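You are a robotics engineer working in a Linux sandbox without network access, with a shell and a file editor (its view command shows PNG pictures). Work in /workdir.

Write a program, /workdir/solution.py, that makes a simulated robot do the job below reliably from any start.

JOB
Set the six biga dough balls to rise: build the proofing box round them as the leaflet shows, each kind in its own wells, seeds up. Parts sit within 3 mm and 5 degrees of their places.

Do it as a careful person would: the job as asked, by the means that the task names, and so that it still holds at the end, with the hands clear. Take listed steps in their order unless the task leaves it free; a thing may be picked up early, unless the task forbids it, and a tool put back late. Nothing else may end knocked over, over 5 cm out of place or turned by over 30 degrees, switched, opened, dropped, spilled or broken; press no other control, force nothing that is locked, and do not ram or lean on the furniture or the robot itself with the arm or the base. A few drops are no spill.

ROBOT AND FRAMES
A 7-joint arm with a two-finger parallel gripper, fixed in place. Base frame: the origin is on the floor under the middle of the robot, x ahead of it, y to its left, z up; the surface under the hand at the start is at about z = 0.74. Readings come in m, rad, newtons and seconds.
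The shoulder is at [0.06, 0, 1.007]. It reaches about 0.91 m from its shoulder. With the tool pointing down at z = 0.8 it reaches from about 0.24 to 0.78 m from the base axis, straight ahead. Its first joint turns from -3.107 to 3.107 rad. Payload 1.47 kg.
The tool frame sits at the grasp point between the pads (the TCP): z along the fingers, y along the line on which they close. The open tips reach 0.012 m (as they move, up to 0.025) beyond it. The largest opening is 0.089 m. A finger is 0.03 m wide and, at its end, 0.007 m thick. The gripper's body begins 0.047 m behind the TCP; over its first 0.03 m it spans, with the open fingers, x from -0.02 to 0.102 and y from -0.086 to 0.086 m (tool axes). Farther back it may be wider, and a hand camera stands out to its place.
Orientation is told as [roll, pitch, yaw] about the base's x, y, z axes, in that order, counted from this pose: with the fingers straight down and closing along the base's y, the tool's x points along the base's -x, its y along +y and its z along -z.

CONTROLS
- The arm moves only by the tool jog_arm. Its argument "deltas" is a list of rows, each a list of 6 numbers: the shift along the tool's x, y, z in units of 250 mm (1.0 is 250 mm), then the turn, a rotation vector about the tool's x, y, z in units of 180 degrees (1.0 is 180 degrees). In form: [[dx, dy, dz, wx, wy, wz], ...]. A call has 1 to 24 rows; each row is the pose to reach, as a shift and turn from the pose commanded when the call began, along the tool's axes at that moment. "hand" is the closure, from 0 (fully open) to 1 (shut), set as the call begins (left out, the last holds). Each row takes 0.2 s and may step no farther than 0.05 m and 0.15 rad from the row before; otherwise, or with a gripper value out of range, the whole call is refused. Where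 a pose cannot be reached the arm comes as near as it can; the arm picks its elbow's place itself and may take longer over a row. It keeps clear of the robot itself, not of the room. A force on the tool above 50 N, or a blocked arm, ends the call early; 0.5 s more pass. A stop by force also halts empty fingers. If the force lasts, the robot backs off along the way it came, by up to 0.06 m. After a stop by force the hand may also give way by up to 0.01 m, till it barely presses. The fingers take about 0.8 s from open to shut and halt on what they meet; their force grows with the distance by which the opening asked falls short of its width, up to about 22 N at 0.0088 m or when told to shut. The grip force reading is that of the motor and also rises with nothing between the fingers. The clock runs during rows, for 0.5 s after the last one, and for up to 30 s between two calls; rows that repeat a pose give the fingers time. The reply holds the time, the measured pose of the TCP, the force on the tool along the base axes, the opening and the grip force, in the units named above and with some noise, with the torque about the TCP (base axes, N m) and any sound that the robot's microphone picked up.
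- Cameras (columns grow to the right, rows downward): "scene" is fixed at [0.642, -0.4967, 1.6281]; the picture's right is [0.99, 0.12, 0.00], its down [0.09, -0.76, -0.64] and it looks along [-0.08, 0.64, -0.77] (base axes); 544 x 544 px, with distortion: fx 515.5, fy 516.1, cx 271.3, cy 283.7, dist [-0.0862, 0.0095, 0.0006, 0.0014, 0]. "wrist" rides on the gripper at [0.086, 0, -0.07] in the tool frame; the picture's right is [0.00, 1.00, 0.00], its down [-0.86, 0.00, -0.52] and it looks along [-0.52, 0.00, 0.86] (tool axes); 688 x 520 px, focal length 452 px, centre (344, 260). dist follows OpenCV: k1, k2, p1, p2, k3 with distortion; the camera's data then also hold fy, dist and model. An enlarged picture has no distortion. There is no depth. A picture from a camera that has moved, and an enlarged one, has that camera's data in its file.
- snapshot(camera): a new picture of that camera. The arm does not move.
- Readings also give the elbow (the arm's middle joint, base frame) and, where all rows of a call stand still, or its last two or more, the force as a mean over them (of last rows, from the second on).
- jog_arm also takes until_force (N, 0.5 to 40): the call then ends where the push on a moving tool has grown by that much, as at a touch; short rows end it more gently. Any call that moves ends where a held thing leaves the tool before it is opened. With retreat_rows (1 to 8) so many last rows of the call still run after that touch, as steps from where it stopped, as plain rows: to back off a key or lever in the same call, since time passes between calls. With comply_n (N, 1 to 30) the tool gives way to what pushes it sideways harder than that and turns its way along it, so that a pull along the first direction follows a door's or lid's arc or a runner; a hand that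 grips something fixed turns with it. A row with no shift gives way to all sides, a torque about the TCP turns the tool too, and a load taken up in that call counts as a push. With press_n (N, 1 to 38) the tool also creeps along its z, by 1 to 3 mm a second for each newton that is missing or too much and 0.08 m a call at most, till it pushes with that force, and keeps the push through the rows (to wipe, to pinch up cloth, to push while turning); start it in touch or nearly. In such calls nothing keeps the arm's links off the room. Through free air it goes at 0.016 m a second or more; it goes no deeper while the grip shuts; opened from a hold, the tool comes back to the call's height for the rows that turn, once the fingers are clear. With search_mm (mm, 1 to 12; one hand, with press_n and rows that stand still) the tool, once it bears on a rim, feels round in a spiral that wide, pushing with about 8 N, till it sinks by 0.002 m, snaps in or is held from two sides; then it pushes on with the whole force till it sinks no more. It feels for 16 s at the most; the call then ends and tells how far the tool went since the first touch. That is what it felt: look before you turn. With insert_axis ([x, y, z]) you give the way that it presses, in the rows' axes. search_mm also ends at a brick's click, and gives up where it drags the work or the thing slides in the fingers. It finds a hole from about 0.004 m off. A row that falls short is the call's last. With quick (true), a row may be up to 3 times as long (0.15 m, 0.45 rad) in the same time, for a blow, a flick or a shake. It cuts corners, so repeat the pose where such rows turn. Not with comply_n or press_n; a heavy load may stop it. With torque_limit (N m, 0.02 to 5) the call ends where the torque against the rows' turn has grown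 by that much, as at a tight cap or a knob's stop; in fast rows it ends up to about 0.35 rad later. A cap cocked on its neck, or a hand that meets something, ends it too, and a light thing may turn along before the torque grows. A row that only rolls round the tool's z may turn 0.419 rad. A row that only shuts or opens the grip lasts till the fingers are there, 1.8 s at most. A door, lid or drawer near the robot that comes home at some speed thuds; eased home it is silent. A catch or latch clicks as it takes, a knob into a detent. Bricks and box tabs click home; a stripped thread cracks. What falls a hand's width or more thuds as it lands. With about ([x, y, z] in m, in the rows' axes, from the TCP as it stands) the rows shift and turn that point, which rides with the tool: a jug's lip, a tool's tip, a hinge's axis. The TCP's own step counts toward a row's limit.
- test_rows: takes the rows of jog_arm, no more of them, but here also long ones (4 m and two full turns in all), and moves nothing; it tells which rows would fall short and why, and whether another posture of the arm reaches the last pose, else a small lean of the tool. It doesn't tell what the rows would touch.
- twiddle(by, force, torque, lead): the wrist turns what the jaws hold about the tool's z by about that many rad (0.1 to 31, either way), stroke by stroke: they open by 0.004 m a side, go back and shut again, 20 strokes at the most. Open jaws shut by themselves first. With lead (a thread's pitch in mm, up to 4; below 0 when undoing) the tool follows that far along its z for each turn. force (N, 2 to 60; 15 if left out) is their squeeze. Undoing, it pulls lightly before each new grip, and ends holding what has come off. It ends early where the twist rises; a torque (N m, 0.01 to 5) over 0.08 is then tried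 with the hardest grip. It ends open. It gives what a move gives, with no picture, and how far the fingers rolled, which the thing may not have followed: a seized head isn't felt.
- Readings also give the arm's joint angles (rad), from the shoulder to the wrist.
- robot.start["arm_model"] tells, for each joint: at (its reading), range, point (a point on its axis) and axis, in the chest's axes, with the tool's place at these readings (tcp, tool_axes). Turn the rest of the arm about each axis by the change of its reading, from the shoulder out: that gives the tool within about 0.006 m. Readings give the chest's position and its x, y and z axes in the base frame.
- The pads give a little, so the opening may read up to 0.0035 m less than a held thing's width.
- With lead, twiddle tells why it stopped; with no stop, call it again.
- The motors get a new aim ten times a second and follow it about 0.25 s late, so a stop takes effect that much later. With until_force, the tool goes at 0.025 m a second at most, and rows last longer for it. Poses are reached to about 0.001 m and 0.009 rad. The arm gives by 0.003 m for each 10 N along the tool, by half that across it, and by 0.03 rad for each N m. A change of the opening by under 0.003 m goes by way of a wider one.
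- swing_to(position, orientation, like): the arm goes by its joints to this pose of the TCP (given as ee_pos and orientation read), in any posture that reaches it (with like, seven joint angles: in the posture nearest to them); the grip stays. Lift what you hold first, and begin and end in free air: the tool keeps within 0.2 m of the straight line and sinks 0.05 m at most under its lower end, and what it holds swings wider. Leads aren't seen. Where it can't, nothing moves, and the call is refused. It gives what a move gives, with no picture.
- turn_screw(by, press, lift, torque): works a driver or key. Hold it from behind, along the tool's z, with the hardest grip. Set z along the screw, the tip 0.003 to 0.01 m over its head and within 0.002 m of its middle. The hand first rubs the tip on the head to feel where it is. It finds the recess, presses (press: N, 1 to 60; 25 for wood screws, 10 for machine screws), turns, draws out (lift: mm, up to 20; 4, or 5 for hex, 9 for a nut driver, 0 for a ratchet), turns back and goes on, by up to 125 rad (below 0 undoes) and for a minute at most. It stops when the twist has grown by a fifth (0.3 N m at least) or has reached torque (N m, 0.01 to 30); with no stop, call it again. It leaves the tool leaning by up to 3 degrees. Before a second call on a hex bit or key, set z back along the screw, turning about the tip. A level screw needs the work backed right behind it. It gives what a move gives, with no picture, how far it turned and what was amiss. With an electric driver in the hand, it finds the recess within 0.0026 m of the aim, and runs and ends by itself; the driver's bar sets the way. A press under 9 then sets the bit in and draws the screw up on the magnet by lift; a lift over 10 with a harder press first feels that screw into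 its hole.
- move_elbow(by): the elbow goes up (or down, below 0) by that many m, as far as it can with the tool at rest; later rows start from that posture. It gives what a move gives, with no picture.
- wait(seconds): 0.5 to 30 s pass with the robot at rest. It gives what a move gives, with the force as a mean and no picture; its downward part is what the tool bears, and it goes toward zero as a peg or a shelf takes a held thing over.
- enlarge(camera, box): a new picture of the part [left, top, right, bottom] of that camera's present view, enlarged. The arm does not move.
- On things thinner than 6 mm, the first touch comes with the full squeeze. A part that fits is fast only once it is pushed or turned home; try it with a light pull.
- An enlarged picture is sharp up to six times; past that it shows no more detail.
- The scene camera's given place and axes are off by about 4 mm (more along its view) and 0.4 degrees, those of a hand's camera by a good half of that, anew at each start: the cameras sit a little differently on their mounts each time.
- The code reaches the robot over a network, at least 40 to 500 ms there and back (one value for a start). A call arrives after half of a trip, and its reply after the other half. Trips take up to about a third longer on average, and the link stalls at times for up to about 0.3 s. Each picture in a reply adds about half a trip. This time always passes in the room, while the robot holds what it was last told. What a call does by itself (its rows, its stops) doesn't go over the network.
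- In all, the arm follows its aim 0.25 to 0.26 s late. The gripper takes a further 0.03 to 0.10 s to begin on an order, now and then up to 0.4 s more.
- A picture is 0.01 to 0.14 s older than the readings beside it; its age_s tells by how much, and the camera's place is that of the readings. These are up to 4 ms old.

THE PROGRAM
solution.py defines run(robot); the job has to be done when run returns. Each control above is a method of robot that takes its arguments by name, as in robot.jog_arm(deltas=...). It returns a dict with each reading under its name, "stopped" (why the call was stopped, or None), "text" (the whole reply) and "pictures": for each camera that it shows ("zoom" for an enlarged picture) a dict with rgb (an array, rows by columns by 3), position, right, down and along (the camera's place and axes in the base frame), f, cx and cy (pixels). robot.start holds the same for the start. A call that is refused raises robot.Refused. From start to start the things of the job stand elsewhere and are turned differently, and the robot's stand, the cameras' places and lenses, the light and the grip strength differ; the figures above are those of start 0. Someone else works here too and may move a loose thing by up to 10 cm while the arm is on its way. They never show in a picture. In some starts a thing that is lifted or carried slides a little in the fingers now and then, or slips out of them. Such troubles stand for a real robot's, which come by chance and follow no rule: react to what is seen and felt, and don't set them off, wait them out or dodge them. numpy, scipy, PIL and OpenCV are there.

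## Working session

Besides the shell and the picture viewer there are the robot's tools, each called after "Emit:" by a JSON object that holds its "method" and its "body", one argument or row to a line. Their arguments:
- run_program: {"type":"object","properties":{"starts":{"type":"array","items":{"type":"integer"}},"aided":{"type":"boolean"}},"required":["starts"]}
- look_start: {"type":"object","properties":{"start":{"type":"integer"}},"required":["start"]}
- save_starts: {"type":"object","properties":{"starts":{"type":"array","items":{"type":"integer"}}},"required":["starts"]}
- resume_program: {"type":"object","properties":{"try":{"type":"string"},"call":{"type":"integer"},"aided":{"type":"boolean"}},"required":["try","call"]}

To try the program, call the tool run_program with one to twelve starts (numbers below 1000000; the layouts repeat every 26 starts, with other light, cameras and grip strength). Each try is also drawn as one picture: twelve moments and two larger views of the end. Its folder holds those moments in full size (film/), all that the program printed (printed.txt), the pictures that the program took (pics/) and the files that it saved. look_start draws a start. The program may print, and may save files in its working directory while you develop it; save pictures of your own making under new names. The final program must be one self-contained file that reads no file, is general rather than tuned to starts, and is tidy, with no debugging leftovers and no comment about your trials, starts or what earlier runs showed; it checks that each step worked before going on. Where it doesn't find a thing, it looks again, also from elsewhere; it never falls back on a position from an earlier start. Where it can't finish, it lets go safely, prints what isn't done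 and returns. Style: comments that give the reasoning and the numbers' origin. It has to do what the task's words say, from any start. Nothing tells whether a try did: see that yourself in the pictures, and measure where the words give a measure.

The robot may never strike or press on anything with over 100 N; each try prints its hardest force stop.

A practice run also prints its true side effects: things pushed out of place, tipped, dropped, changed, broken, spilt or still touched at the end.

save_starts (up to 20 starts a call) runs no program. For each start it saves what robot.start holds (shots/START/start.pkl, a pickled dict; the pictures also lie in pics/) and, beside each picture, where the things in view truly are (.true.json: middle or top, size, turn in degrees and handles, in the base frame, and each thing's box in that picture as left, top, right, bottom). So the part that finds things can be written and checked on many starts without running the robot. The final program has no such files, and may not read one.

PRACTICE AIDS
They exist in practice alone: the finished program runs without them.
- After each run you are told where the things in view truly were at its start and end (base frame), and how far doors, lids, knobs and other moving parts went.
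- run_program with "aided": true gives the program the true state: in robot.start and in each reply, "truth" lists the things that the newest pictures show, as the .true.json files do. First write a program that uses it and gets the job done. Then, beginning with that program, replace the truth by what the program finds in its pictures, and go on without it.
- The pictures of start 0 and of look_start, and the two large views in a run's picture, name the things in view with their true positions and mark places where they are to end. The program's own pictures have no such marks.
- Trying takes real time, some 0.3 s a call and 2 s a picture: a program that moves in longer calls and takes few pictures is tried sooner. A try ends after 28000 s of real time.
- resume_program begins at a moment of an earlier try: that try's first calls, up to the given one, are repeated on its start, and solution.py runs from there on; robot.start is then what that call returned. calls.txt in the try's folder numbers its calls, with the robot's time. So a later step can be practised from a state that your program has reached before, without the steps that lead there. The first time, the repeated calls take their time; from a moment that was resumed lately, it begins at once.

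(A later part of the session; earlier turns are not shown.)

```bash
cd /workdir/dev; wc -l src/*; cat src/10_geom.py src/20_arm.py
```

```text
    91 src/10_geom.py
   192 src/20_arm.py
   165 src/30_shapes.py
    92 src/40_parts.py
   213 src/50_vision.py
   158 src/55_match.py
   184 src/60_kinds.py
   173 src/65_find.py
   170 src/70_cell.py
   234 src/75_watch.py
   325 src/80_skills.py
   273 src/90_job.py
  2270 total
import itertools
from collections import namedtuple

import cv2
import numpy as np
from scipy.spatial import ConvexHull, KDTree
from scipy.spatial.transform import Rotation

MM = 1e-3
DEG = np.pi / 180
UP = np.array([0.0, 0.0, 1.0])
TABLE = 0.74                              # height of the table, from the robot's data sheet
FINGERS_DOWN = np.diag([-1.0, 1.0, -1.0])  # the tool's axes at orientation [0, 0, 0]


class Trouble(Exception):
    """A step did not work; the message says what was seen or felt."""


# --------------------------------------------------------------------------------------
# Poses are 4 x 4 matrices
# --------------------------------------------------------------------------------------

def turn(vector):
    return cv2.Rodrigues(np.asarray(vector, float))[0]


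def turn_vector(matrix):
    return Rotation.from_matrix(matrix[:3, :3]).as_rotvec()


def pose(position=(0, 0, 0), axes=np.eye(3)):
    result = np.eye(4)
    result[:3, :3], result[:3, 3] = axes, position
    return result


def level(x, y, z, yaw=0.0):
    return pose((x, y, z), turn(UP * yaw))


def inverse(p):
    return pose(-p[:3, :3].T @ p[:3, 3], p[:3, :3].T)


def apply(p, points):
    return np.asarray(points) @ p[:3, :3].T + p[:3, 3]


def shifted(p, by):
    return pose(p[:3, 3] + by, p[:3, :3])


def raised(p, by):
    return shifted(p, UP * by)


def at_height(p, z):
    return raised(p, z - p[2, 3])


def wrap(angle, period=2 * np.pi):
    return (angle + period / 2) % period - period / 2


def yaw_of(p):
    """Heading of a pose: by its y axis, which stays level when it is pitched, or else by its x."""
    return np.arctan2(-p[0, 1], p[1, 1]) if abs(p[2, 1]) < 0.8 else np.arctan2(p[1, 0], p[0, 0])


def levelled(p):
    return level(*p[:3, 3], yaw_of(p))


def tilt_of(p):
    return np.arccos(np.clip(p[2, 2], -1, 1))


def distance(a, b):
    return np.linalg.norm(a[:3, 3] - b[:3, 3])


def tool_axes(yaw, pitch=0.0):
    """Fingers down, camera looking towards yaw. Pitch raises the camera over the fingers."""
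    return turn(UP * yaw) @ turn((0, pitch, 0)) @ FINGERS_DOWN


def unit(v):
    return v / np.maximum(np.linalg.norm(v, axis=-1, keepdims=True), 1e-12)


# --------------------------------------------------------------------------------------
# The arm
# --------------------------------------------------------------------------------------

FULL_GAP = 0.0888
SHIFT_STEP, TURN_STEP = 1 * MM, 0.009     # how finely the arm can be moved (data sheet)


def whole_steps(values, step):
    """Rounds to whole steps, a little towards zero so that noise causes no hunting."""
    return np.sign(values) * np.floor(np.abs(values) / step + 0.42) * step


def tip_depth(gap):
    """How far the finger tips stand beyond the TCP. The fingers swing on links, so the
    depth follows a circle through 12 mm (open) and 25 mm (nearly shut)."""
    return 0.0253 - 0.053 + np.sqrt(0.053 ** 2 - (gap / 2 - 0.0093) ** 2)


def tool_pose(reading):
    angles = Rotation.from_euler("xyz", reading["orientation"])
    return pose(reading["ee_pos"], angles.as_matrix() @ FINGERS_DOWN)


class Arm:
    """Moves the tool to poses given in the base frame."""

    def __init__(self, robot):
        self.robot = robot
        self.reading = robot.start
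        self.aim = self.tool               # the pose last commanded; jog rows count from it
        self.asked_gap = self.gap
        self.knocks = 0                    # how often the robot has stopped at a hard push
        model = robot.start["arm_model"]
        chest = pose(robot.start["chest position"], np.transpose(robot.start["chest axes"]))
        self.rest = np.array(model["at"])
        self.rest_tool = pose(apply(chest, model["tcp"]), self.tool[:3, :3])
        self.pivots = apply(chest, model["point"])
        self.axes = unit(np.array(model["axis"]) @ chest[:3, :3].T)
        self.limits = np.array(model["range"])

    @property
    def tool(self):
        return tool_pose(self.reading)

    @property
    def gap(self):
        return self.reading["finger_gap"]

    @property
    def joints(self):
        return np.array(self.reading["joint angles"])

    def bearing(self, point):
        """Direction and distance of a point from the shoulder, seen from above."""
        d = np.asarray(point)[:2] - self.pivots[0, :2]
        return np.arctan2(d[1], d[0]), np.hypot(*d)

    def forward(self, joints):
        """The tool's pose and the 6 x 7 Jacobian at these joint angles."""
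        link, axes, pivots = np.eye(4), np.empty((7, 3)), np.empty((7, 3))
        for k, change in enumerate(joints - self.rest):
            axes[k], pivots[k] = link[:3, :3] @ self.axes[k], apply(link, self.pivots[k])
            r = turn(self.axes[k] * change)
            link = link @ pose(self.pivots[k] - r @ self.pivots[k], r)
        tool = link @ self.rest_tool
        return tool, np.vstack([np.cross(axes, tool[:3, 3] - pivots).T, axes.T])

    def posture(self, goal, spare=0.1):
        """Joint angles for a pose with the elbow straight up, or None.

        The joints must have spare (rad) to their ends, to the stretched arm (joint 4 at 0.4)
        and to the straight wrist (joint 6 at 0), so that small corrections remain possible."""
        wrist = goal[:3, 3] - 0.25 * goal[:3, 2]
        if np.linalg.norm(wrist - self.pivots[0]) > 0.76:
            return None
        heading, _ = self.bearing(wrist)
        q = np.array([heading, 0.4, 0, 1.6, 0, 1.2, wrap(heading - yaw_of(goal) - np.pi)])
        free = [0, 1, 3, 4, 5, 6]
        for _ in range(20):
            tool, jacobian = self.forward(q)
            error = np.r_[goal[:3, 3] - tool[:3, 3], turn_vector(goal @ inverse(tool))]
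            if np.abs(error).max() < 3e-4:
                q[6] = wrap(q[6])
                margins = np.r_[q - self.limits[:, 0], self.limits[:, 1] - q,
                                (q[3] - 0.4) / 2, q[5] / 1.5]
                return q if margins.min() > spare else None
            j = jacobian[:, free]
            step = np.linalg.solve(j.T @ j + 1e-5 * np.eye(6), j.T @ error)
            q[free] += step * min(1, 0.5 / np.abs(step).max())
        return None

    def within_reach(self, goal):
        """The pose, leaning outward (or inward, if near) by as much as the arm needs to get there."""
        heading, radius = self.bearing(goal[:3, 3])
        for lean in np.arange(0, 25, 3) * DEG * np.sign(radius - 0.4):
            leaning = pose(goal[:3, 3], turn(turn(UP * heading) @ (0, -lean, 0)) @ goal[:3, :3])
            if self.posture(leaning, 0.2) is not None:
                return leaning
        return goal

    def read(self, reply):
        self.reading = reply
        self.knocks += "passed its limit" in (reply["stopped"] or "")

    def jog(self, poses, **options):
        """Runs through the poses; returns why the robot stopped early, or None."""
        for first in range(0, len(poses), 20):
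            part = poses[first:first + 20]
            local = [inverse(self.aim) @ p for p in part]
            rows = [np.r_[p[:3, 3] / 0.25, turn_vector(p) / np.pi].tolist() for p in local]
            self.read(self.robot.jog_arm(deltas=rows, **options))
            start, self.aim = self.aim, part[-1]
            miss = inverse(self.aim) @ self.tool
            astray = np.linalg.norm(miss[:3, 3]) > 6 * MM or np.linalg.norm(turn_vector(miss)) > 0.05
            if self.reading["stopped"] or astray:
                # After a touch the robot aims at how far it got along its way; after any
                # other stop, at where it stands.
                way = unit(self.aim[:3, 3] - start[:3, 3])
                got = shifted(start, way * (way @ (self.tool - start)[:3, 3]))
                self.aim = got if "row's line" in self.reading["text"] else self.tool
                return self.reading["stopped"] or "the arm fell short"
        return None

    @staticmethod
    def line(start, goal, step=0.04, spin=None):
        """Poses along the straight way to the goal, eased at both ends.

        spin is the turn about the vertical, where the short way round is not wanted."""
        spin = wrap(yaw_of(goal) - yaw_of(start)) if spin is None else spin
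        lean = turn_vector(turn(-UP * spin) @ goal[:3, :3] @ start[:3, :3].T)
        rows = max(distance(start, goal) / step, (abs(spin) + np.linalg.norm(lean)) / 0.14)
        speeds = np.ones(max(int(np.ceil(rows)), 1))
        if len(speeds) > 2:
            speeds = np.r_[0.5, speeds[1:], 0.5]
        return [pose(start[:3, 3] + s * (goal[:3, 3] - start[:3, 3]),
                     turn(UP * spin * s) @ turn(lean * s) @ start[:3, :3])
                for s in np.cumsum(speeds) / speeds.sum()]

    def move(self, *corners, step=0.04, spin=None):
        """Straight moves through free air. Each corner's row is repeated, so that the arm
        comes to rest there and does not cut it."""
        stop = self.jog([p for start, goal in zip((self.aim, *corners), corners)
                         for p in self.line(start, goal, step, spin) + [goal]])
        if stop:
            raise Trouble(f"a move ended early ({stop})")

    def settle(self, goal, point, tries=3):
        """Brings a point that rides with the tool, and the tool's axes, as near to goal as the
        drives allow. They move in whole steps, so the aim is changed by whole steps too."""
        for _ in range(tries):
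            spin = whole_steps(turn_vector(goal @ inverse(self.tool)), TURN_STEP)
            turned = pose(self.tool[:3, 3], turn(spin) @ self.tool[:3, :3])
            shift = whole_steps(apply(goal, point) - apply(turned, point), SHIFT_STEP)
            note("settle", (apply(goal, point) - apply(self.tool, point)) / MM, turn_vector(goal @ inverse(self.tool)) / MM)
            if not (spin.any() or shift[:2].any() or abs(shift[2]) > SHIFT_STEP):
                break
            self.move(pose(self.aim[:3, 3] + shift, turn(spin) @ self.aim[:3, :3]))

    def feel(self):
        """The mean force and torque on the tool at rest."""
        self.jog([self.aim] * 3)
        return np.r_[self.reading["force"], self.reading["moment"]]

    def spin_to(self, goal):
        """The turn about the vertical that keeps the last joint inside its range."""
        q = self.posture(goal)
        if q is None:
            raise Trouble("a pose is out of reach")
        short = wrap(yaw_of(goal) - yaw_of(self.aim))
        swept = self.bearing(goal[:3, 3])[0] - self.bearing(self.aim[:3, 3])[0]
        wanted = swept - (q[6] - self.joints[6])
        return wanted + wrap(short - wanted)

    def swing(self, goal):
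        """A move by the joints, which also brings the elbow back up."""
        q = self.posture(goal)
        if q is None:
            raise Trouble("a pose is out of reach")
        angles = Rotation.from_matrix(goal[:3, :3] @ FINGERS_DOWN).as_euler("xyz")
        self.read(self.robot.swing_to(position=goal[:3, 3].tolist(), orientation=angles.tolist(),
                                      like=q.tolist()))
        self.aim = goal
        if self.reading["stopped"] or distance(self.tool, goal) > 4 * MM:
            self.aim = self.tool
            raise Trouble(f"a swing ended early ({self.reading['stopped']})")

    def set_gap(self, gap):
        self.asked_gap = max(gap, 0)
        self.jog([self.aim], hand=float(np.clip(1 - gap / FULL_GAP, 0, 1)))
```

```bash
cd /workdir/dev; cat src/80_skills.py
```

```text
# --------------------------------------------------------------------------------------
# Choosing grips
# --------------------------------------------------------------------------------------

LAST_STRETCH = 0.04         # so far the fingers come and go along their own direction


class Planner(Watcher):
    def reaches(self, tool):
        """Whether the arm can work at this pose and lift a part from there. A grip is chosen
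        with more to spare, as the part will not sit in it quite as planned."""
        spare = 0.11 if self.held else 0.16
        if any(self.arm.posture(p, spare) is None for p in (tool, raised(tool, 0.03))):
            return False
        lifted = self.arm.within_reach(at_height(tool, self.ceiling() + 0.1))
        return all(self.arm.posture(p) is not None for p in (backed(tool, LAST_STRETCH), lifted))

    def effort(self, tool, grip, gap, cloud, limit):
        """How awkward it is to bring the hand, open by gap, to this pose and to close it in
        that grip; inf where that is over limit."""
        lean = lean_of(tool)
        least = 4 * MM / max(limit - 3 * lean ** 2, 1e-6)       # the room that limit asks for
        least = max(least, 1.0 * MM)
        if lean > grip.steepest + bool(self.held) * 8 * DEG or least > 12 * MM:
            return np.inf
        room = min(self.room(tool, gap, cloud), 12 * MM)
        if room < least or not self.reaches(tool) or self.room(tool, grip.width, cloud) <= 0:
            return np.inf
        near = backed(tool, LAST_STRETCH)
        top = self.aloft(backed(near, 0.02), gap, False)
        for p in [backed(tool, LAST_STRETCH / 2), near, *Arm.line(near, top)]:
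            room = min(room, self.room(p, gap, cloud))
            if room < least:
                return np.inf
        return np.inf if self.arm.posture(top) is None else 4 * MM / room + 3 * lean ** 2

    def best_place(self, thing, in_hand, grip, places, limit=99):
        """Of the places, with all the turns that leave the part the same, the easiest."""
        best, chosen = limit, None
        for place in places:
            cloud = self.obstacles(thing, place)
            for turned in thing.kind.turns:
                tool = place @ turned @ inverse(in_hand)
                cost = self.effort(tool, grip, grip.going, cloud, best - 0.01)
                if cost < best:
                    best, chosen = cost, place @ turned
        return best, chosen

    def choose_grip(self, thing, where, places, grips=None):
        """The grip that is easiest both for taking a thing at where and for setting it down
        at one of the places, or None."""
        cloud, placing, best, chosen = self.obstacles(thing, where), {}, 99, None
        grips = thing.kind.grips if grips is None else grips
        for grip in sorted(grips, key=lambda g: g.cost + lean_of(where @ g.taking)):
            # Grips that differ only by a turn that leaves the part the same set it down alike.
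            alike = min(tuple((t @ grip.tool).round(4).flat) for t in thing.kind.turns)
            limit = best - grip.cost - placing.get(alike, 0.33) - 0.01
            cost = self.effort(where @ grip.taking, grip, grip.coming, cloud, limit)
            if cost < limit:
                if alike not in placing:
                    placing[alike] = self.best_place(thing, inverse(grip.tool), grip, places, best)[0]
                if grip.cost + cost + placing[alike] < best:
                    best, chosen = grip.cost + cost + placing[alike], grip
        return chosen

    def resting_places(self, thing, tilt=0.0):
        """Places for a thing at the most open spot in easy reach or, if it does not fit
        there, the place that it came from. A ball may be laid down with a tilt."""
        spots = self.table[::7]
        spots = spots[np.abs(np.hypot(*(spots - self.arm.pivots[0, :2]).T) - 0.48) < 0.1]
        sides = ConvexHull(self.table).equations
        room = np.min([KDTree(self.obstacles(thing)[:, :2]).query(spots)[0],
                       -(spots @ sides[:, :2].T + sides[:, 2]).max(1),
                       self.from_walls(spots) - 0.1], axis=0)       # the hand needs that much
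        x, y = spots[room.argmax()]
        if room.max() < thing.kind.shape.radius + 0.01:
            return [thing.home]
        if thing.kind is K_THERMOMETER:
            # With its stem pointing away, the hand leans outward to take it.
            outward = np.r_[x, y] - self.arm.pivots[0, :2]
            return [p for p in thermometer_rests(x, y) if p[:2, 2] @ outward < -0.2][::2]
        if thing.kind.shape is BALL:
            leaning = pose(axes=turn((0, tilt, 0)))
            leaning[:3, 3] = -apply(leaning, BALL.middle) * (1, 1, 0) - apply(leaning, BALL.cloud).min(0) * UP
            return [level(x, y, TABLE, yaw * DEG) @ leaning for yaw in range(0, 360, 30)]
        return [level(x, y, TABLE, yaw * DEG) for yaw in range(0, 180, 30)]


# --------------------------------------------------------------------------------------
# Taking and setting down
# --------------------------------------------------------------------------------------

class Bump(Trouble):
    """The hand touched something where all should be free."""


class BadGrip(Trouble):
    """The part has to be put down and taken anew."""


class Builder(Planner):
    def creep(self, goal, step=0.02):
        """A straight move near other things. A light touch ends it, and the hand goes back."""
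        start = self.arm.aim
        stop = self.arm.jog(Arm.line(start, goal, step) + [goal], until_force=4)
        if stop and distance(self.arm.tool, goal) > 2.5 * MM:
            self.arm.move(start, step=0.02)
            raise Bump("the hand touched something on its way")

    def grasp(self, thing, grip):
        """Closes the hand on a thing, measuring its place twice on the way down."""
        arm, gap = self.arm, grip.coming
        self.rise()
        if abs(arm.asked_gap - gap) > 1 * MM:
            arm.set_gap(gap)
        self.travel(self.aloft(backed(thing.where @ grip.taking, LAST_STRETCH + 0.02), gap, False))
        views = [self.picture()]
        self.refit(thing, views)
        self.creep(backed(thing.where @ grip.taking, LAST_STRETCH))
        views.append(self.picture())
        # A pane matches fairly well anywhere along its length, so more is asked of it.
        self.refit(thing, views, 3 * MM, sure=0.3 * (thing.kind in PANES))
        self.creep(thing.where @ grip.taking, 5 * MM)
        self.shut_on(thing, grip)

    def take(self, thing, grip):
        arm = self.arm
        self.grasp(thing, grip)
        self.held, self.grip = thing, grip
        self.in_hand = inverse(arm.tool) @ thing.where @ grip.taking @ inverse(grip.tool)
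        thing.home = thing.home if thing.host else thing.where
        thing.host = thing.seat = None
        arm.move(raised(arm.aim, 0.03), step=0.012)
        self.rise()
        self.see_load(6 * MM)

    def shut_on(self, thing, grip):
        """Hard parts get the full grip. Dough gets about half: the force grows with the
        opening asked falling short of the width, by 2.5 N a millimetre."""
        arm, soft = self.arm, thing.kind.shape is BALL
        arm.set_gap(grip.width - (6 if soft else 20) * MM)
        if soft and arm.gap < grip.width - 2 * MM:
            arm.set_gap(arm.gap - 5.5 * MM)
        if not self.holds() or not -(12 if soft else 4.5) * MM < arm.gap - grip.width < 3 * MM:
            note("shut to", arm.gap / MM)
            self.open_and_leave(grip.coming + max(arm.gap - grip.width, 0))
            raise Missing(thing)

    def holds(self):
        return self.arm.gap > self.arm.asked_gap + 1.2 * MM

    def open_and_leave(self, gap):
        self.arm.set_gap(gap)
        self.held = None
        self.arm.move(backed(self.arm.aim, LAST_STRETCH), step=0.015)
        self.rise()

    def see_load(self, reach):
        """Takes a picture and measures in it how the part sits in the fingers."""
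        view, kind = self.picture(), self.held.kind
        view.load, last = [], view.tool @ self.in_hand
        pads = view.tool @ pose((0, 0, tip_depth(view.gap) - 10 * MM))

        def measure(slid, swung):
            """A match from one first guess, rated lower the less likely its movement is."""
            guess = raised(pads @ pose(axes=turn((0, swung * DEG, 0))) @ inverse(pads) @ last, -slid * MM)
            found = fit(kind.shape, guess, [view], kind.hand_slack, reach, frame=pads)
            moved = found.where @ inverse(last)
            shift = (apply(moved, pads[:3, 3]) - pads[:3, 3]) / MM
            doubt = np.linalg.norm(shift * (1, 1, 0.2)) + 0.4 * np.linalg.norm(turn_vector(moved)) / DEG
            return found.support - 0.01 * doubt, found

        # It may have slid down between the pads, or swung about the line that joins them.
        if kind.shape is BALL:
            # Only its size tells a ball's distance, and poorly, so a shift counts as a slide.
            found = search(BALL, raised(last, -4 * MM), [view], (0, 2 * MM, 6 * MM),
                           axes=turn(UP * yaw_of(pads)), by_hue=True)
        else:
            rated = [measure(0, 0)]
            for swings, enough in (((0,), 0.72), ((-5, 5), 0.6), ((-28, -22, -16, -10, 10, 16, 22, 28), 0.4)):
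                if max(score for score, _ in rated) < enough + 0.1 * (kind is not K_PAN):
                    rated += [measure(slid, swung) for slid in (0, 4, 8, 12) for swung in swings]
            found = max(rated, key=lambda r: r[0])[1]
        if not self.holds() or found.support < 0.28:
            raise BadGrip(f"the {kind.name} is not seen in the hand")
        self.in_hand, view.load = inverse(view.tool) @ found.where, [(kind.shape, found.where)]
        return view

    def height_over(self, place):
        return (self.arm.tool @ self.in_hand)[2, 3] - place[2, 3]

    def sink(self, depth, step, force=3):
        """Goes straight down until the load touches; returns whether it did."""
        count = max(int(np.ceil(depth / step)), 1)
        stop = self.arm.jog([raised(self.arm.aim, -depth * (k + 1) / count) for k in range(count)],
                            until_force=force)
        if not self.holds():
            raise Trouble(f"the {self.held.kind.name} slipped out")
        return bool(stop)

    def enter(self, place, entry):
        """Lowers the load from just over the seat's rim to just under it, if it will go."""
        arm, free = self.arm, self.arm.feel()
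        rim = raised(arm.aim, entry - self.height_over(place))
        for sweep in range(3):
            touched = self.sink(arm.aim[2, 3] - rim[2, 3] + 3 * MM, 1 * MM)
            push = arm.feel() - free
            note("entry", touched, push, push[3:] @ place[:3, 1], (self.height_over(place) - entry) / MM)
            if not touched and push[2] < 1.5 and abs(push[3:] @ place[:3, 1]) < 0.1:
                # A pane caught by one end swings in the fingers with hardly any force.
                before = self.in_hand
                if self.held.kind in PANES:
                    self.see_load(3 * MM)
                swung = turn_vector(self.in_hand @ inverse(before))[1]
                note("swung", swung / MM)
                return abs(swung) < 0.014
            if sweep < 2:
                # Caught on the rim: lean on it lightly and sweep across the slot.
                size = (1 + 0.5 * sweep) * MM
                arm.jog([shifted(rim, place[:3, :3] @ (x * size, y * size, -1.5 * MM))
                         for x in (0, 1, -1) for y in (0, 1, 2, 1, 0, -1, -2, -1)][1:]
                        + [raised(rim, -1.5 * MM)])
        return False

    def bed(self, place, unsure):
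        """Lowers the load until it rests, slowly over the last stretch; returns how far it
        then is above its place. A pane rubs in its slots, so it is pushed harder."""
        force = 7 if self.held.kind in PANES else 3
        for _ in range(15):
            before = self.height_over(place)
            if not (before - unsure > 5 * MM and self.sink(before - unsure, 5 * MM, force)):
                self.sink(self.height_over(place) + 3 * MM, 1 * MM, force)
            left = self.height_over(place)
            note("left", left / MM)
            if left < 3 * MM or left > before - 1 * MM:
                break
        return left

    def centre(self, place):
        """The arm wanders by a millimetre or so as it sinks. Where no seat guides the load,
        it is lifted a little and set down again if that has happened."""
        for _ in range(2):
            miss = (place - self.arm.tool @ self.in_hand)[:3, 3] * (1, 1, 0)
            note("centre", miss / MM)
            if np.linalg.norm(miss) < 1.2 * MM:
                return
            up = raised(self.arm.aim, 2 * MM)
            self.arm.move(up, shifted(up, whole_steps(miss, SHIFT_STEP)))
            self.sink(4 * MM, 1 * MM)

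    def let_go(self, place):
        self.relocate(self.held, place)
        self.open_and_leave(self.grip.going)

    def easiest(self, places):
        """The place for the load. If it sits deeper in the hand than was planned, the fingers
        may touch before it does, and it then drops the last millimetres."""
        for drop in (0, 2 * MM, 4 * MM):
            place = self.best_place(self.held, self.in_hand, self.grip,
                                    [raised(p, drop) for p in places])[1]
            if place is not None:
                return raised(place, -drop)
        raise BadGrip(f"the {self.held.kind.name} cannot be set down as it is held")

    def lay_down(self, places):
        """Puts the load down on the table: at one of the places or else as it hangs.
        It may roll or rock there, so it has to be looked for again."""
        arm, thing = self.arm, self.held
        try:
            tool = self.easiest(places) @ inverse(self.in_hand)
        except BadGrip:
            tool = pose(axes=tool_axes(arm.bearing(places[0][:3, 3])[0] + np.pi))
            load = apply(tool @ self.in_hand, thing.kind.shape.cloud)
            tool[:3, 3] = places[0][:3, 3] - (*load.mean(0)[:2], min(load[:, 2].min(), -0.025))
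        self.travel(self.aloft(tool, arm.gap, True))
        self.creep(raised(tool, 0.025))
        self.sink(0.03, 1.5 * MM)
        self.let_go(arm.tool @ self.in_hand)
        thing.lost = thing.tumbled = True

    def set_down(self, host, seat):
        """Sets the load in a seat of host. Load and host are measured in the same pictures,
        so the arm's own errors, a millimetre or so, drop out."""
        arm, thing, kind = self.arm, self.held, self.held.kind
        place = self.easiest([host.where @ seat])
        turned = inverse(host.where) @ place
        # A ball that lay askew hangs lower than it seems to.
        unsure = (14 if kind.shape is BALL else 5) * MM
        over = raised(turned, kind.entry + unsure)
        # The camera looks back under the hand, so from beyond the seat it sees more of host.
        # The pan hangs to one side and hides that side, so it is moved farther that way.
        above = self.aloft(place @ inverse(self.in_hand), arm.gap, True)
        beyond = above[:3, :3] @ (0.05, self.in_hand[1, 3] * (kind is K_PAN), 0) * (1, 1, 0)
        self.travel(next((p for p in (shifted(above, beyond), shifted(above, beyond / 2))
                          if arm.posture(p) is not None), above))
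        from_above = self.see_load(6 * MM)
        # The lid's glass dulls the edges behind it, and from nearer its lip hides them.
        self.refit(host, [from_above], 5 * MM, HOST_SLACK, sure=-0.1 * (kind is K_LID))
        # The picture tells least well how far the load is from the camera, so further tries
        # are made a little nearer and farther.
        for aside in np.array([0, 1, -1]) * kind.doubt:
            tool = host.where @ over @ inverse(self.in_hand)
            arm.move(at_height(tool, arm.aim[2, 3]))
            self.creep(tool)
            close = self.picture() if kind.shape is BALL else self.see_load(3 * MM)
            if kind is not K_LID:           # from so near, little of host is left to see
                self.refit(host, [from_above, close], 3 * MM, HOST_SLACK, sure=-0.15)
            tool = host.where @ over @ inverse(self.in_hand)
            arm.settle(shifted(tool, aside * unit(tool[:3, 0] * (1, 1, 0))), self.in_hand[:3, 3])
            start, place = arm.aim, host.where @ turned
            if kind.entry == 0 or self.enter(place, kind.entry):
                # With half of its stem in the hole, the thermometer slides home by itself.
                # A ball's height in the hand is known least well.
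                spare = {THERMOMETER: kind.entry / 2, BALL: 6 * MM}.get(kind.shape, 3.5 * MM)
                if self.bed(place, unsure) < spare:
                    if kind.entry == 0 or kind is K_LID:
                        self.centre(place)
                    thing.host, thing.seat = host, seat
                    return self.let_go(place)
            arm.move(start, step=0.02)
            if kind.shape is BALL:
                break
        raise BadGrip(f"the {kind.name} does not go in")
```

```bash
cd /workdir/dev; cat src/90_job.py src/75_watch.py
```

```text
# --------------------------------------------------------------------------------------
# The job
# --------------------------------------------------------------------------------------

def seat_at(x, y, z, yaw=0):
    return level(x * MM, y * MM, z * MM, yaw * DEG)


def well(column, row):
    return seat_at(column * WELL_X, row * WELL_Y, WELL_FLOOR)


def wells_off(pan, place):
    """How far the pan's outer wells are from where they would be with the pan at place."""
    wells = [well(*corner)[:3, 3] for corner in CORNERS]
    return np.hypot(*(apply(pan, wells) - apply(place, wells)).T[:2]).max()


PAN_SEAT = seat_at(0, 0, PAN_LEVEL)

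# The leaflet's steps as (part, what takes it, its seat there). The tile goes in before the
# rails of the same step, which would leave the fingers no room.
STEPS = [(K_TILE, K_BASE, seat_at(0, 0, PLATE_TOP)),
         (K_RAIL, K_BASE, seat_at(0, 50, PLATE_TOP)), (K_RAIL, K_BASE, seat_at(0, -50, PLATE_TOP)),
         (K_PAN, K_BASE, PAN_SEAT),
         (FLOURED, K_PAN, well(0, 1)), (FLOURED, K_PAN, well(0, -1)),
         (POPPY, K_PAN, well(1, 1)), (POPPY, K_PAN, well(-1, -1)),
         (FLAX, K_PAN, well(-1, 1)), (FLAX, K_PAN, well(1, -1)),
         (K_LONG, K_BASE, seat_at(0, 85.5, PLATE_TOP)),
         (K_LONG, K_BASE, seat_at(0, -85.5, PLATE_TOP)),
         (K_SHORT, K_BASE, seat_at(115.5, 0, PLATE_TOP, 90)),
         (K_SHORT, K_BASE, seat_at(-115.5, 0, PLATE_TOP, 90)),
         (K_LID, K_BASE, seat_at(0, 0, POST_TOP - 8)),
         (K_THERMOMETER, K_LID, seat_at(0, 0, KNOB_TOP - 58.5))]


class Job(Builder):
    drawn = 0.0                             # how far the pane stand has been drawn nearer
    missed = None                           # the thing that was last missed

    def set_stand(self):
        """A pane can only be drawn straight out of its slot, and an upright hand may not
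        reach the far ones. Then the stand is slid nearer by its nearest pane, and slid back
        before the last panes leave it."""
        arm, panes = self.arm, self.loose_panes()
        handle = min(panes, key=lambda t: arm.bearing(t.where[:3, 3])[1])
        inward = turn(UP * yaw_of(handle.where))[:, 1]
        inward *= np.sign(inward @ (arm.pivots[0] - handle.where[:3, 3]))

        def grips(pane, drawn):
            where = shifted(pane.where, inward * (drawn - self.drawn))
            return [grip for grip in pane.kind.grips if self.reaches(where @ grip.tool)]

        needed = next((d for d in np.arange(0, 0.13, 0.01) if all(grips(t, d) for t in panes)), 0)
        if needed > self.drawn + 2 * MM or (needed < self.drawn - 0.015 and len(panes) <= 2):
            needed += 5 * MM * (needed > 0)
            grip = self.choose_grip(handle, handle.where, [handle.where], grips(handle, needed))
            if not grip:
                raise Bump("there is no way to slide the pane stand")
            self.grasp(handle, grip)
            start = arm.tool
            arm.jog(Arm.line(arm.aim, shifted(arm.aim, inward * (needed - self.drawn)), 5 * MM),
                    until_force=15)
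            slid = inward @ (arm.tool - start)[:3, 3]
            note("slid", slid / MM, needed / MM)
            self.drawn += slid
            for thing in panes + [self.one(K_RACK)]:
                thing.where = shifted(thing.where, inward * slid)
            self.open_and_leave(grip.coming)

    def right_rail(self, rail):
        """Stands a rail that lies on its side upright on the lid's knob; on the table, the
        hand has no room to lean so far. Rolled by 63 degrees, the rail is past its balance
        (55 degrees) and sinks onto its narrow face as the fingers open."""
        self.find(K_LID)
        lid = self.one(K_LID)
        self.refit(lid, self.side_views(lid))
        knob = apply(lid.where, UP * KNOB_TOP * MM)
        edge = pose((0, RAIL.box[0, 1], 0))
        on_edge = edge @ pose(axes=turn((27 * DEG, 0, 0))) @ inverse(edge)
        places = [level(*knob, yaw * DEG) @ on_edge for yaw in range(0, 360, 15)]
        grip = self.choose_grip(rail, rail.where, places)
        if not grip:
            raise Bump("there is no way to stand the rail up")
        self.take(rail, grip)
        self.lay_down(places)
        rail.where, rail.lost = level(*knob, yaw_of(rail.where)), False

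    def fetch(self, kind, host, seat):
        """Takes a part of this kind, in a grip in which it can be set in its seat. Where
        there is none, the part is first laid down in a handier way."""
        goal = host.where @ seat
        loose = [t for t in self.things if t.kind is kind]
        loose = [t for t in loose if t.seat is seat] or [t for t in loose if not t.host]
        # One that has fallen into the box goes first. The outer panes go before the inner
        # ones, as the stand tips and jams when its last pane is drawn from an end.
        loose.sort(key=lambda t: (distance(t.where, host.where) > 0.13,
                                  -distance(t.where, self.one(K_RACK).where)))
        if kind in PANES and not loose[0].host:
            self.set_stand()
        for thing in loose:
            if kind.shape is BALL:
                self.size_up(thing)
            if kind is K_RAIL and lies_over(thing.where):
                self.right_rail(thing)
            grip = self.choose_grip(thing, thing.where, [goal])
            if grip:
                return self.take(thing, grip)
        for thing in loose:
            if kind.shape is BALL:          # as nearly upright as one grip can turn it
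                choices = [self.resting_places(thing, tilt * DEG) for tilt in (0, *range(25, 181, 15))]
            else:
                choices = [[p for p in self.resting_places(thing) if self.choose_grip(thing, p, [goal])]]
            for places in choices:
                grip = self.choose_grip(thing, thing.where, places)
                if grip:
                    note("lay", tilt_of(thing.where) / DEG, tilt_of(places[0]) / DEG, lean_of(thing.where @ grip.taking) / DEG)
                    self.take(thing, grip)
                    self.lay_down(places)
                    raise Trouble(f"the {kind.name} had to be laid down first")
        raise Bump(f"there is no way to take the {kind.name}")

    def misfit(self, thing, views):
        """What is wrong with how a part sits, if anything, with a margin on the 3 mm and 5 degrees."""
        self.refit(thing.host, views, 3 * MM, HOST_SLACK)
        place = thing.host.where @ thing.seat
        # A height needs two views. A ball that is over its well's middle lies on its floor.
        rise = 3 if len(views) > 1 and thing.kind.shape is not BALL else 0
        slack = thing.kind.rest_slack * (1, 1, rise, 1, 1, 1)
        self.refit(thing, views, slack=slack)
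        off = inverse(place) @ thing.where
        skew = abs(wrap(yaw_of(off), np.pi)) if len(thing.kind.turns) == 2 else 0
        note("check", off[:3, 3] / MM, skew / DEG, tilt_of(off) / DEG)
        if np.hypot(*off[:2, 3]) > 2.3 * MM or abs(off[2, 3]) > 2.5 * MM or skew > 2 * DEG:
            return f"the {thing.kind.name} lies {np.linalg.norm(off[:3, 3]) / MM:.1f} mm off"
        if thing.kind in SEEDED and seeded_side(apply(thing.where, BALL.middle), views)[2] < np.cos(20 * DEG):
            return f"the {thing.kind.name} lies askew"

    def check(self, thing):
        """Looks whether the part lies in its place: from where the hand is and, if that
        leaves a doubt, from two sides. A ball is only measured well from straight above;
        the lid hides the base from there."""
        place = thing.where
        middle = apply(place, thing.kind.shape.middle)
        views = [self.look_at(middle, 0.2) if thing.kind.shape is BALL else self.picture()]
        try:
            if thing.kind is not K_LID and not self.misfit(thing, views):
                return
        except Missing:
            pass
        self.relocate(thing, place)
        fault = self.misfit(thing, self.side_views(thing) + views * (thing.kind.shape is BALL))
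        if fault:
            raise Trouble(fault)

    def slide_pan(self, pan, back):
        """Moves the pan on the rails by back, measuring in pictures how far it has come."""
        arm = self.arm
        grip = self.choose_grip(pan, pan.where, [back @ pan.where])
        if not grip:
            raise Trouble("there is no way to take the roll pan")
        self.grasp(pan, grip)
        goal = back @ levelled(pan.where)
        for _ in range(5):
            self.refit(pan, [self.picture()], 3 * MM, FLAT_SLACK)
            if wells_off(pan.where, goal) < 0.8 * MM:
                break
            before = arm.tool
            arm.settle(goal @ inverse(levelled(pan.where)) @ before,
                       (inverse(before) @ pan.where)[:3, 3], tries=1)
            moved = levelled(arm.tool @ inverse(before) @ pan.where)
            self.relocate(pan, at_height(moved, goal[2, 3]))
        self.open_and_leave(grip.coming)

    def true_up(self):
        """The pan lies loose on the rails, and the fingers may have pushed it as they left a
        well. So it is slid back to its place before the panes shut it in."""
        self.find(K_BASE, K_PAN)
        base, pan = self.one(K_BASE), self.one(K_PAN)
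        pan.host, pan.seat = base, PAN_SEAT
        for enough in np.array([1.6, 1.8, 2.3, 2.3]) * MM:
            views = self.side_views(pan)
            self.refit(base, views, 3 * MM, HOST_SLACK)
            self.refit(pan, views, 3 * MM, FLAT_SLACK, sure=0.2)
            place = min((base.where @ PAN_SEAT @ turned for turned in K_PAN.turns),
                        key=lambda p: wells_off(pan.where, p))
            note("pan", (inverse(place) @ pan.where)[:3, 3] / MM, wrap(yaw_of(pan.where) - yaw_of(place)) / DEG)
            if wells_off(pan.where, place) < enough:
                return
            self.slide_pan(pan, at_height(place, pan.where[2, 3]) @ inverse(levelled(pan.where)))
        raise Trouble("the roll pan has been pushed out of its place")

    def recover(self, trouble):
        print(f"Trying again: {trouble}.")
        note("TROUBLE", trouble)
        if self.held and not self.holds():
            thing, self.held = self.held, None
            thing.where = at_height(self.arm.tool @ self.in_hand, TABLE)
            thing.lost = thing.tumbled = True
        elif self.held and isinstance(trouble, BadGrip) and self.held.kind not in PANES:
            self.lay_down(self.resting_places(self.held))
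        if isinstance(trouble, Missing):
            # What sits in the box has most likely been moved along with it.
            along = trouble.thing.host and trouble.thing is not self.missed
            (self.one(K_BASE) if along else trouble.thing).lost = True
            self.missed = trouble.thing
        if isinstance(trouble, Bump):
            self.take_stock()

    def persist(self, action, *arguments):
        """Tries an action until it works. After two hard knocks something unseen is in the
        way, and going on would do harm."""
        trouble = None
        for _ in range(8):
            try:
                if trouble:
                    self.recover(trouble)
                return action(*arguments)
            except (Trouble, self.robot.Refused) as caught:
                trouble = caught
            if self.arm.knocks >= 2 or self.fruitless >= 2:
                break
        raise Trouble(trouble)

    def get_ready(self):
        views = [] if len(self.walls) else self.take_stock()
        self.find(K_BASE)
        self.calibrate(views)

    def put(self, kind, host, seat):
        self.find(K_BASE, host.kind, kind)
        if not self.held:
            self.fetch(kind, host, seat)
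        thing = self.held
        self.set_down(host, seat)
        self.check(thing)
        if kind is FLOURED:                 # it has no seeds to show its tilt from above
            place = thing.where
            self.size_up(thing)
            if tilt_of(thing.where) > 24 * DEG:
                raise Trouble(f"the {kind.name} lies askew")
            thing.where = place

    def step(self, kind, host_kind, seat):
        if kind is K_THERMOMETER:
            self.one(kind).lost = True      # from high up, its thin stem was hardly seen
        self.persist(self.put, kind, self.one(host_kind), seat)
        if host_kind is K_PAN and all(t.host for t in self.things if t.kind.shape is BALL):
            self.persist(self.true_up)

    def stand_back(self):
        """Puts down what is still held, a pane in its stand, and lifts the hand clear."""
        if self.held and self.holds():
            pane = self.held.kind in PANES
            self.lay_down([self.held.home] if pane else self.resting_places(self.held))
        self.held = None
        self.rise()
        self.arm.move(self.arm.within_reach(raised(self.arm.aim, 0.05)))


def run(robot):
    job, done = Job(robot), 0
    try:
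        job.persist(job.get_ready)
        for step in STEPS:
            job.step(*step)
            done += 1
        print("The proofing box is built round the six dough balls.")
    except Trouble as trouble:
        print(f"Giving up: {trouble}.")
        print("Not in place: " + ", ".join(kind.name for kind, _, _ in STEPS[done:]) + ".")
    finally:
        job.stand_back()
# --------------------------------------------------------------------------------------
# Keeping track of where things are
# --------------------------------------------------------------------------------------

HOST_SLACK = (2 * MM, 2 * MM, 0, 0, 0, 0.008)       # for what has been measured well before
FLAT_SLACK = (8 * MM, 8 * MM, 0, 0, 0, 0.08)        # for what can only have slid
WORKSPACE = np.array([(-0.5, -1.1), (1.2, 1.1)])    # a little more than the arm can reach


class Missing(Trouble):
    def __init__(self, thing):
        super().__init__(f"the {thing.kind.name} is not where it was")
        self.thing = thing


def upright_frame(p):
    """The same pose of a round thing, spun about its own axis so that its y is level."""
    axis = p[:3, 2]
    return pose(p[:3, 3], turn(UP * np.arctan2(axis[1], axis[0])) @ turn((0, tilt_of(p), 0)))


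def walls_behind(table, robot):
    """The table stands in a corner of the room: walls rise at its far side and its left end."""
    angle = cv2.minAreaRect(np.float32(table))[2] * DEG
    sides = [turn(UP * (angle + k * np.pi / 2))[:2, :2].T for k in range(4)]
    far, left = max(sides, key=lambda s: s[0] @ (table.mean(0) - robot))
    return np.array([(*-side, (table @ side).max()) for side in (far, left)])


class Watcher(Cell):
    fruitless = 0                           # how often the whole table was searched in vain

    def one(self, kind):
        return next(t for t in self.things if t.kind is kind)

    def in_the_way(self, thing):
        return [(t.kind.shape, t.where) for t in self.others(thing)
                if not (t.lost or t.rides_on(thing))]

    def figure(self, thing):
        """The shape by which a thing is matched, as it is filled by now."""
        riders = [(t.kind.shape, inverse(thing.where) @ t.where) for t in self.things if t.rides_on(thing)]
        return Filled(thing.kind.shape, riders) if riders else thing.kind.shape

    def relocate(self, thing, where):
        """Notes a thing's new pose; what sits in it has come along."""
        for other in self.things:
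            if other.rides_on(thing):
                other.where = where @ inverse(thing.where) @ other.where
        spun = thing.kind.shape in (BALL, THERMOMETER) and lies_over(where)
        thing.where = upright_frame(where) if spun else where

    def match(self, thing, where, views, reach, slack=None, sure=0.0):
        """Measures a thing near a pose; None if it is not there. sure asks for more support."""
        if slack is None:
            # What sits in its seat has a known height.
            slack = thing.kind.rest_slack * (1, 1, not thing.host, 1, 1, 1)
            slack[3:] *= thing.kind is not K_THERMOMETER or lies_over(where)
        if thing.kind.shape is BALL:
            found = locate_ball(where, views, slack[:3], self.in_the_way(thing))
            return found.where if found.firm > 0.95 * thing.kind.proof(where) + sure / 3 else None
        frame = levelled(where)

        def fitted(guess, within):
            return fit(self.figure(thing), guess, views, slack, within, self.in_the_way(thing), frame)

        found = fitted(where, reach)
        if thing.kind is K_BASE:
            # Seen from above, its upper and lower edges lie only 3 mm apart, so a match right
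            # where it should be is preferred to one that is about as good.
            close = fitted(where, 1.5 * MM)
            found = close if close.support > found.support - 0.08 else found
        elif thing.kind in PANES and not thing.host and found.support < 0.8:
            # The stand's slots let a pane lean by 3 degrees either way.
            leaning = max((fitted(frame @ pose((0, y * MM, 0), turn((lean * DEG, 0, 0))), 3 * MM)
                           for y in (-3, 0, 3) for lean in (-2.6, 2.6)), key=lambda f: f.support)
            found = leaning if leaning.support > found.support + 0.08 else found
        return found.where if found.support > 0.4 + sure and found.firm > 0.2 + sure else None

    def refit(self, thing, views, reach=6 * MM, slack=None, sure=0.0):
        """Measures a thing anew; if it is not quite where it was, looks round there first."""
        where = self.match(thing, thing.where, views, reach, slack, sure)
        if where is None:
            near = search(self.figure(thing), thing.where, views[-1:], (0.014, 0.014, 0),
                          self.in_the_way(thing), finest=1 * MM, by_hue=in_box(thing.where))
            where = self.match(thing, near.where, views[-1:], reach, sure=max(sure, 0.2))
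        if where is None:
            raise Missing(thing)
        self.relocate(thing, where)

    def side_views(self, thing):
        middle = apply(thing.where, thing.kind.shape.middle)
        facing = self.arm.bearing(middle)[0] + np.pi
        return [self.look_at(middle, 0.28, facing + side, CAMERA_LEAN - 20 * DEG) for side in (-1.2, 1.2)]

    def size_up(self, ball):
        """Looks at a ball from three sides to see how it lies."""
        middle = apply(ball.where, BALL.middle)
        facing = self.arm.bearing(middle)[0] + np.pi
        views = [self.look_at(middle, 0.24, facing + side, CAMERA_LEAN - slant * DEG)
                 for side, slant in ((-1.2, 40), (1.2, 40), (np.pi, 30))]
        found = lean_ball(ball.where, views, self.in_the_way(ball), ball.kind in SEEDED)
        if found.support < ball.kind.proof(ball.where):
            raise Missing(ball)
        self.relocate(ball, found.where)

    def survey(self, offset):
        """Pictures from straight above, along two arcs round the robot as far as the table goes.

        Walls may stand at its far edges, so the hand stays 0.1 m inside the part already seen."""
        arm, views = self.arm, []
        foot = arm.pivots[0] * (1, 1, 0)
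        first = arm.bearing(self.robot.start["ee_pos"])[0] + offset
        spots = [foot + turn(UP * (first + 0.38 * k)) @ (radius, 0, TABLE)
                 for k in sorted(range(-7, 8), key=abs) for radius in (0.42, 0.66)]
        open_spots = [0]
        while open_spots:
            spot = spots.pop(open_spots[0])
            try:
                views.append(self.look_at(spot, 0.54, arm.bearing(spot)[0] + np.pi))
            except Trouble:
                if not views:
                    raise
            self.lens.balance(views)
            bare = Overhead(views, WORKSPACE).bare_table()
            self.table = np.unique(np.vstack([self.table, bare]), axis=0)
            sides = ConvexHull(self.table).equations
            sides[:, 2] += 0.1 * (sides @ (*foot[:2], 1) < 0)
            open_spots = sorted((k for k, s in enumerate(spots) if (sides @ (*s[:2], 1)).max() < 0),
                                key=lambda k: np.linalg.norm(spots[k] - spot))
        self.walls = walls_behind(self.table, foot[:2])
        return views

    def seek(self, things, views, outline):
        """Looks in the views for those of the things that are lost, within an outline on the table."""
        overhead, base, block = Overhead(views, outline), self.one(K_BASE), self.one(K_BLOCK)
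        for kind in KINDS:
            lost = [t for t in things if t.kind is kind and t.lost]
            if kind is K_RACK:
                self.place_stand()
            if not (lost and kind.tint):
                continue
            box = base.where if not base.lost and distance(lost[0].where, base.where) < 0.25 else None
            tumbled = any(t.tumbled for t in lost)
            clues = self.figure(lost[0]), self.in_the_way(lost[0]), len(lost), box, tumbled
            found = overhead.identify(kind, *clues)
            if not found and kind in SEEDED and tumbled:
                found = overhead.identify(FLOURED, *clues)      # overturned, it shows plain dough
            for thing, where in zip(lost, found):
                # Of the turns that look alike, the one nearest to how it stood.
                where = min((where @ turned for turned in kind.turns),
                            key=lambda p: abs(wrap(yaw_of(p) - yaw_of(thing.where))))
                self.relocate(thing, where)
                thing.lost, thing.host, thing.seat = False, None, None
                if kind is K_THERMOMETER and block.lost and tilt_of(where) < 30 * DEG:
                    block.where, block.lost = level(*where[:2, 3], TABLE), False    # hidden by the dial
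                note("FOUND", kind.name, where[:3, 3] / MM, yaw_of(where) / DEG, tilt_of(where) / DEG)

    def loose_panes(self):
        return [t for t in self.others(None) if t.kind in PANES and not (t.lost or t.host)]

    def place_stand(self):
        stand, panes = self.one(K_RACK), [t.where for t in self.loose_panes()]
        if len(panes) == 4:
            stand.where, stand.lost = level(*np.mean(panes, 0)[:2, 3], TABLE, yaw_of(panes[0])), False

    def confirm(self, views):
        """Measures anew all that stands loose; what is in view but not in its place is lost."""
        for thing in self.others(None):
            if thing.kind.tint and not (thing.lost or thing.host):
                found = pin_down(thing.kind, self.figure(thing), thing.where, views, self.in_the_way(thing))
                if found.support > thing.kind.proof(found.where):
                    self.relocate(thing, found.where)
                elif found.support:
                    note("LOST", thing.kind.name, found.support)
                    thing.lost = True

    def take_stock(self):
        """Looks over the whole table, if need be a second time from other places."""
        views = []
        for offset in (0, 0.19):
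            views += self.survey(offset)
            self.confirm(views)
            self.seek(self.things, views, self.table)
            if not any(t.lost for t in self.things if t.kind.grips or t.kind is K_BASE):
                break
        return views

    def look_round(self, thing, place):
        """Looks for a thing near a place. Another worker moves it by 0.1 m at most."""
        point = apply(place, thing.kind.shape.middle)
        near = self.table[np.hypot(*(self.table - point[:2]).T) < 0.25]
        facing, views = self.arm.bearing(point)[0] + np.pi, []
        for side, slant in ((0, 0), (1.3, 20), (-1.3, 20), (np.pi, 10)):
            views.append(self.look_at(point, 0.28 + thing.kind.shape.radius, facing + side,
                                      CAMERA_LEAN - slant * DEG))
            if len(views) > 1:
                self.seek([thing], views, np.vstack([near, point[:2]]))
                if not thing.lost:
                    return

    def find(self, *kinds):
        """Makes sure that all things of these kinds are known."""
        for thing in [t for kind in kinds for t in self.things if t.kind is kind]:
            if thing.lost and thing.where[2, 3] > 0:        # it has been seen before
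                self.look_round(thing, thing.where)
            if thing.lost and thing.kind is FLOURED and not self.one(K_BOARD).lost:
                self.look_round(thing, self.one(K_BOARD).where)     # white on white, from near
            if thing.lost:
                self.take_stock()
            if thing.lost:
                self.fruitless += 1
                raise Trouble(f"a {thing.kind.name} is nowhere to be seen")

    def calibrate(self, views):
        """Fits the camera's mounting to the base, seen from all round."""
        base = self.one(K_BASE)
        middle = base.where[:3, 3] + 0.05 * UP
        facing = self.arm.bearing(middle)[0] + np.pi
        close = [self.look_at(middle, 0.33, facing + side, CAMERA_LEAN - slant * DEG)
                 for side, slant in ((-2.2, 15), (-1, 35), (0, 0), (1, 35), (2.2, 15))]
        base.where = level(*base.where[:2, 3], TABLE, yaw_of(base.where))
        for reach in (8 * MM, 3 * MM):
            base.where = fit(BASE, base.where, views + close, (0.01, 0.01, 0.002, 0, 0, 0.05),
                             reach, lens_slack=[0.003] * 3 + [0.006] * 3).where
        if any(self.match(base, base.where, [view], 3 * MM, HOST_SLACK) is None for view in close):
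            self.lens.fix = np.eye(4)
            raise Missing(base)
        for thing in self.others(base):
            if not thing.lost and thing.kind.grips and thing.kind is not K_THERMOMETER:
                found = pin_down(thing.kind, thing.kind.shape, thing.where, views + close, self.in_the_way(thing))
                thing.where = found.where if found.support > 0.45 else thing.where
```

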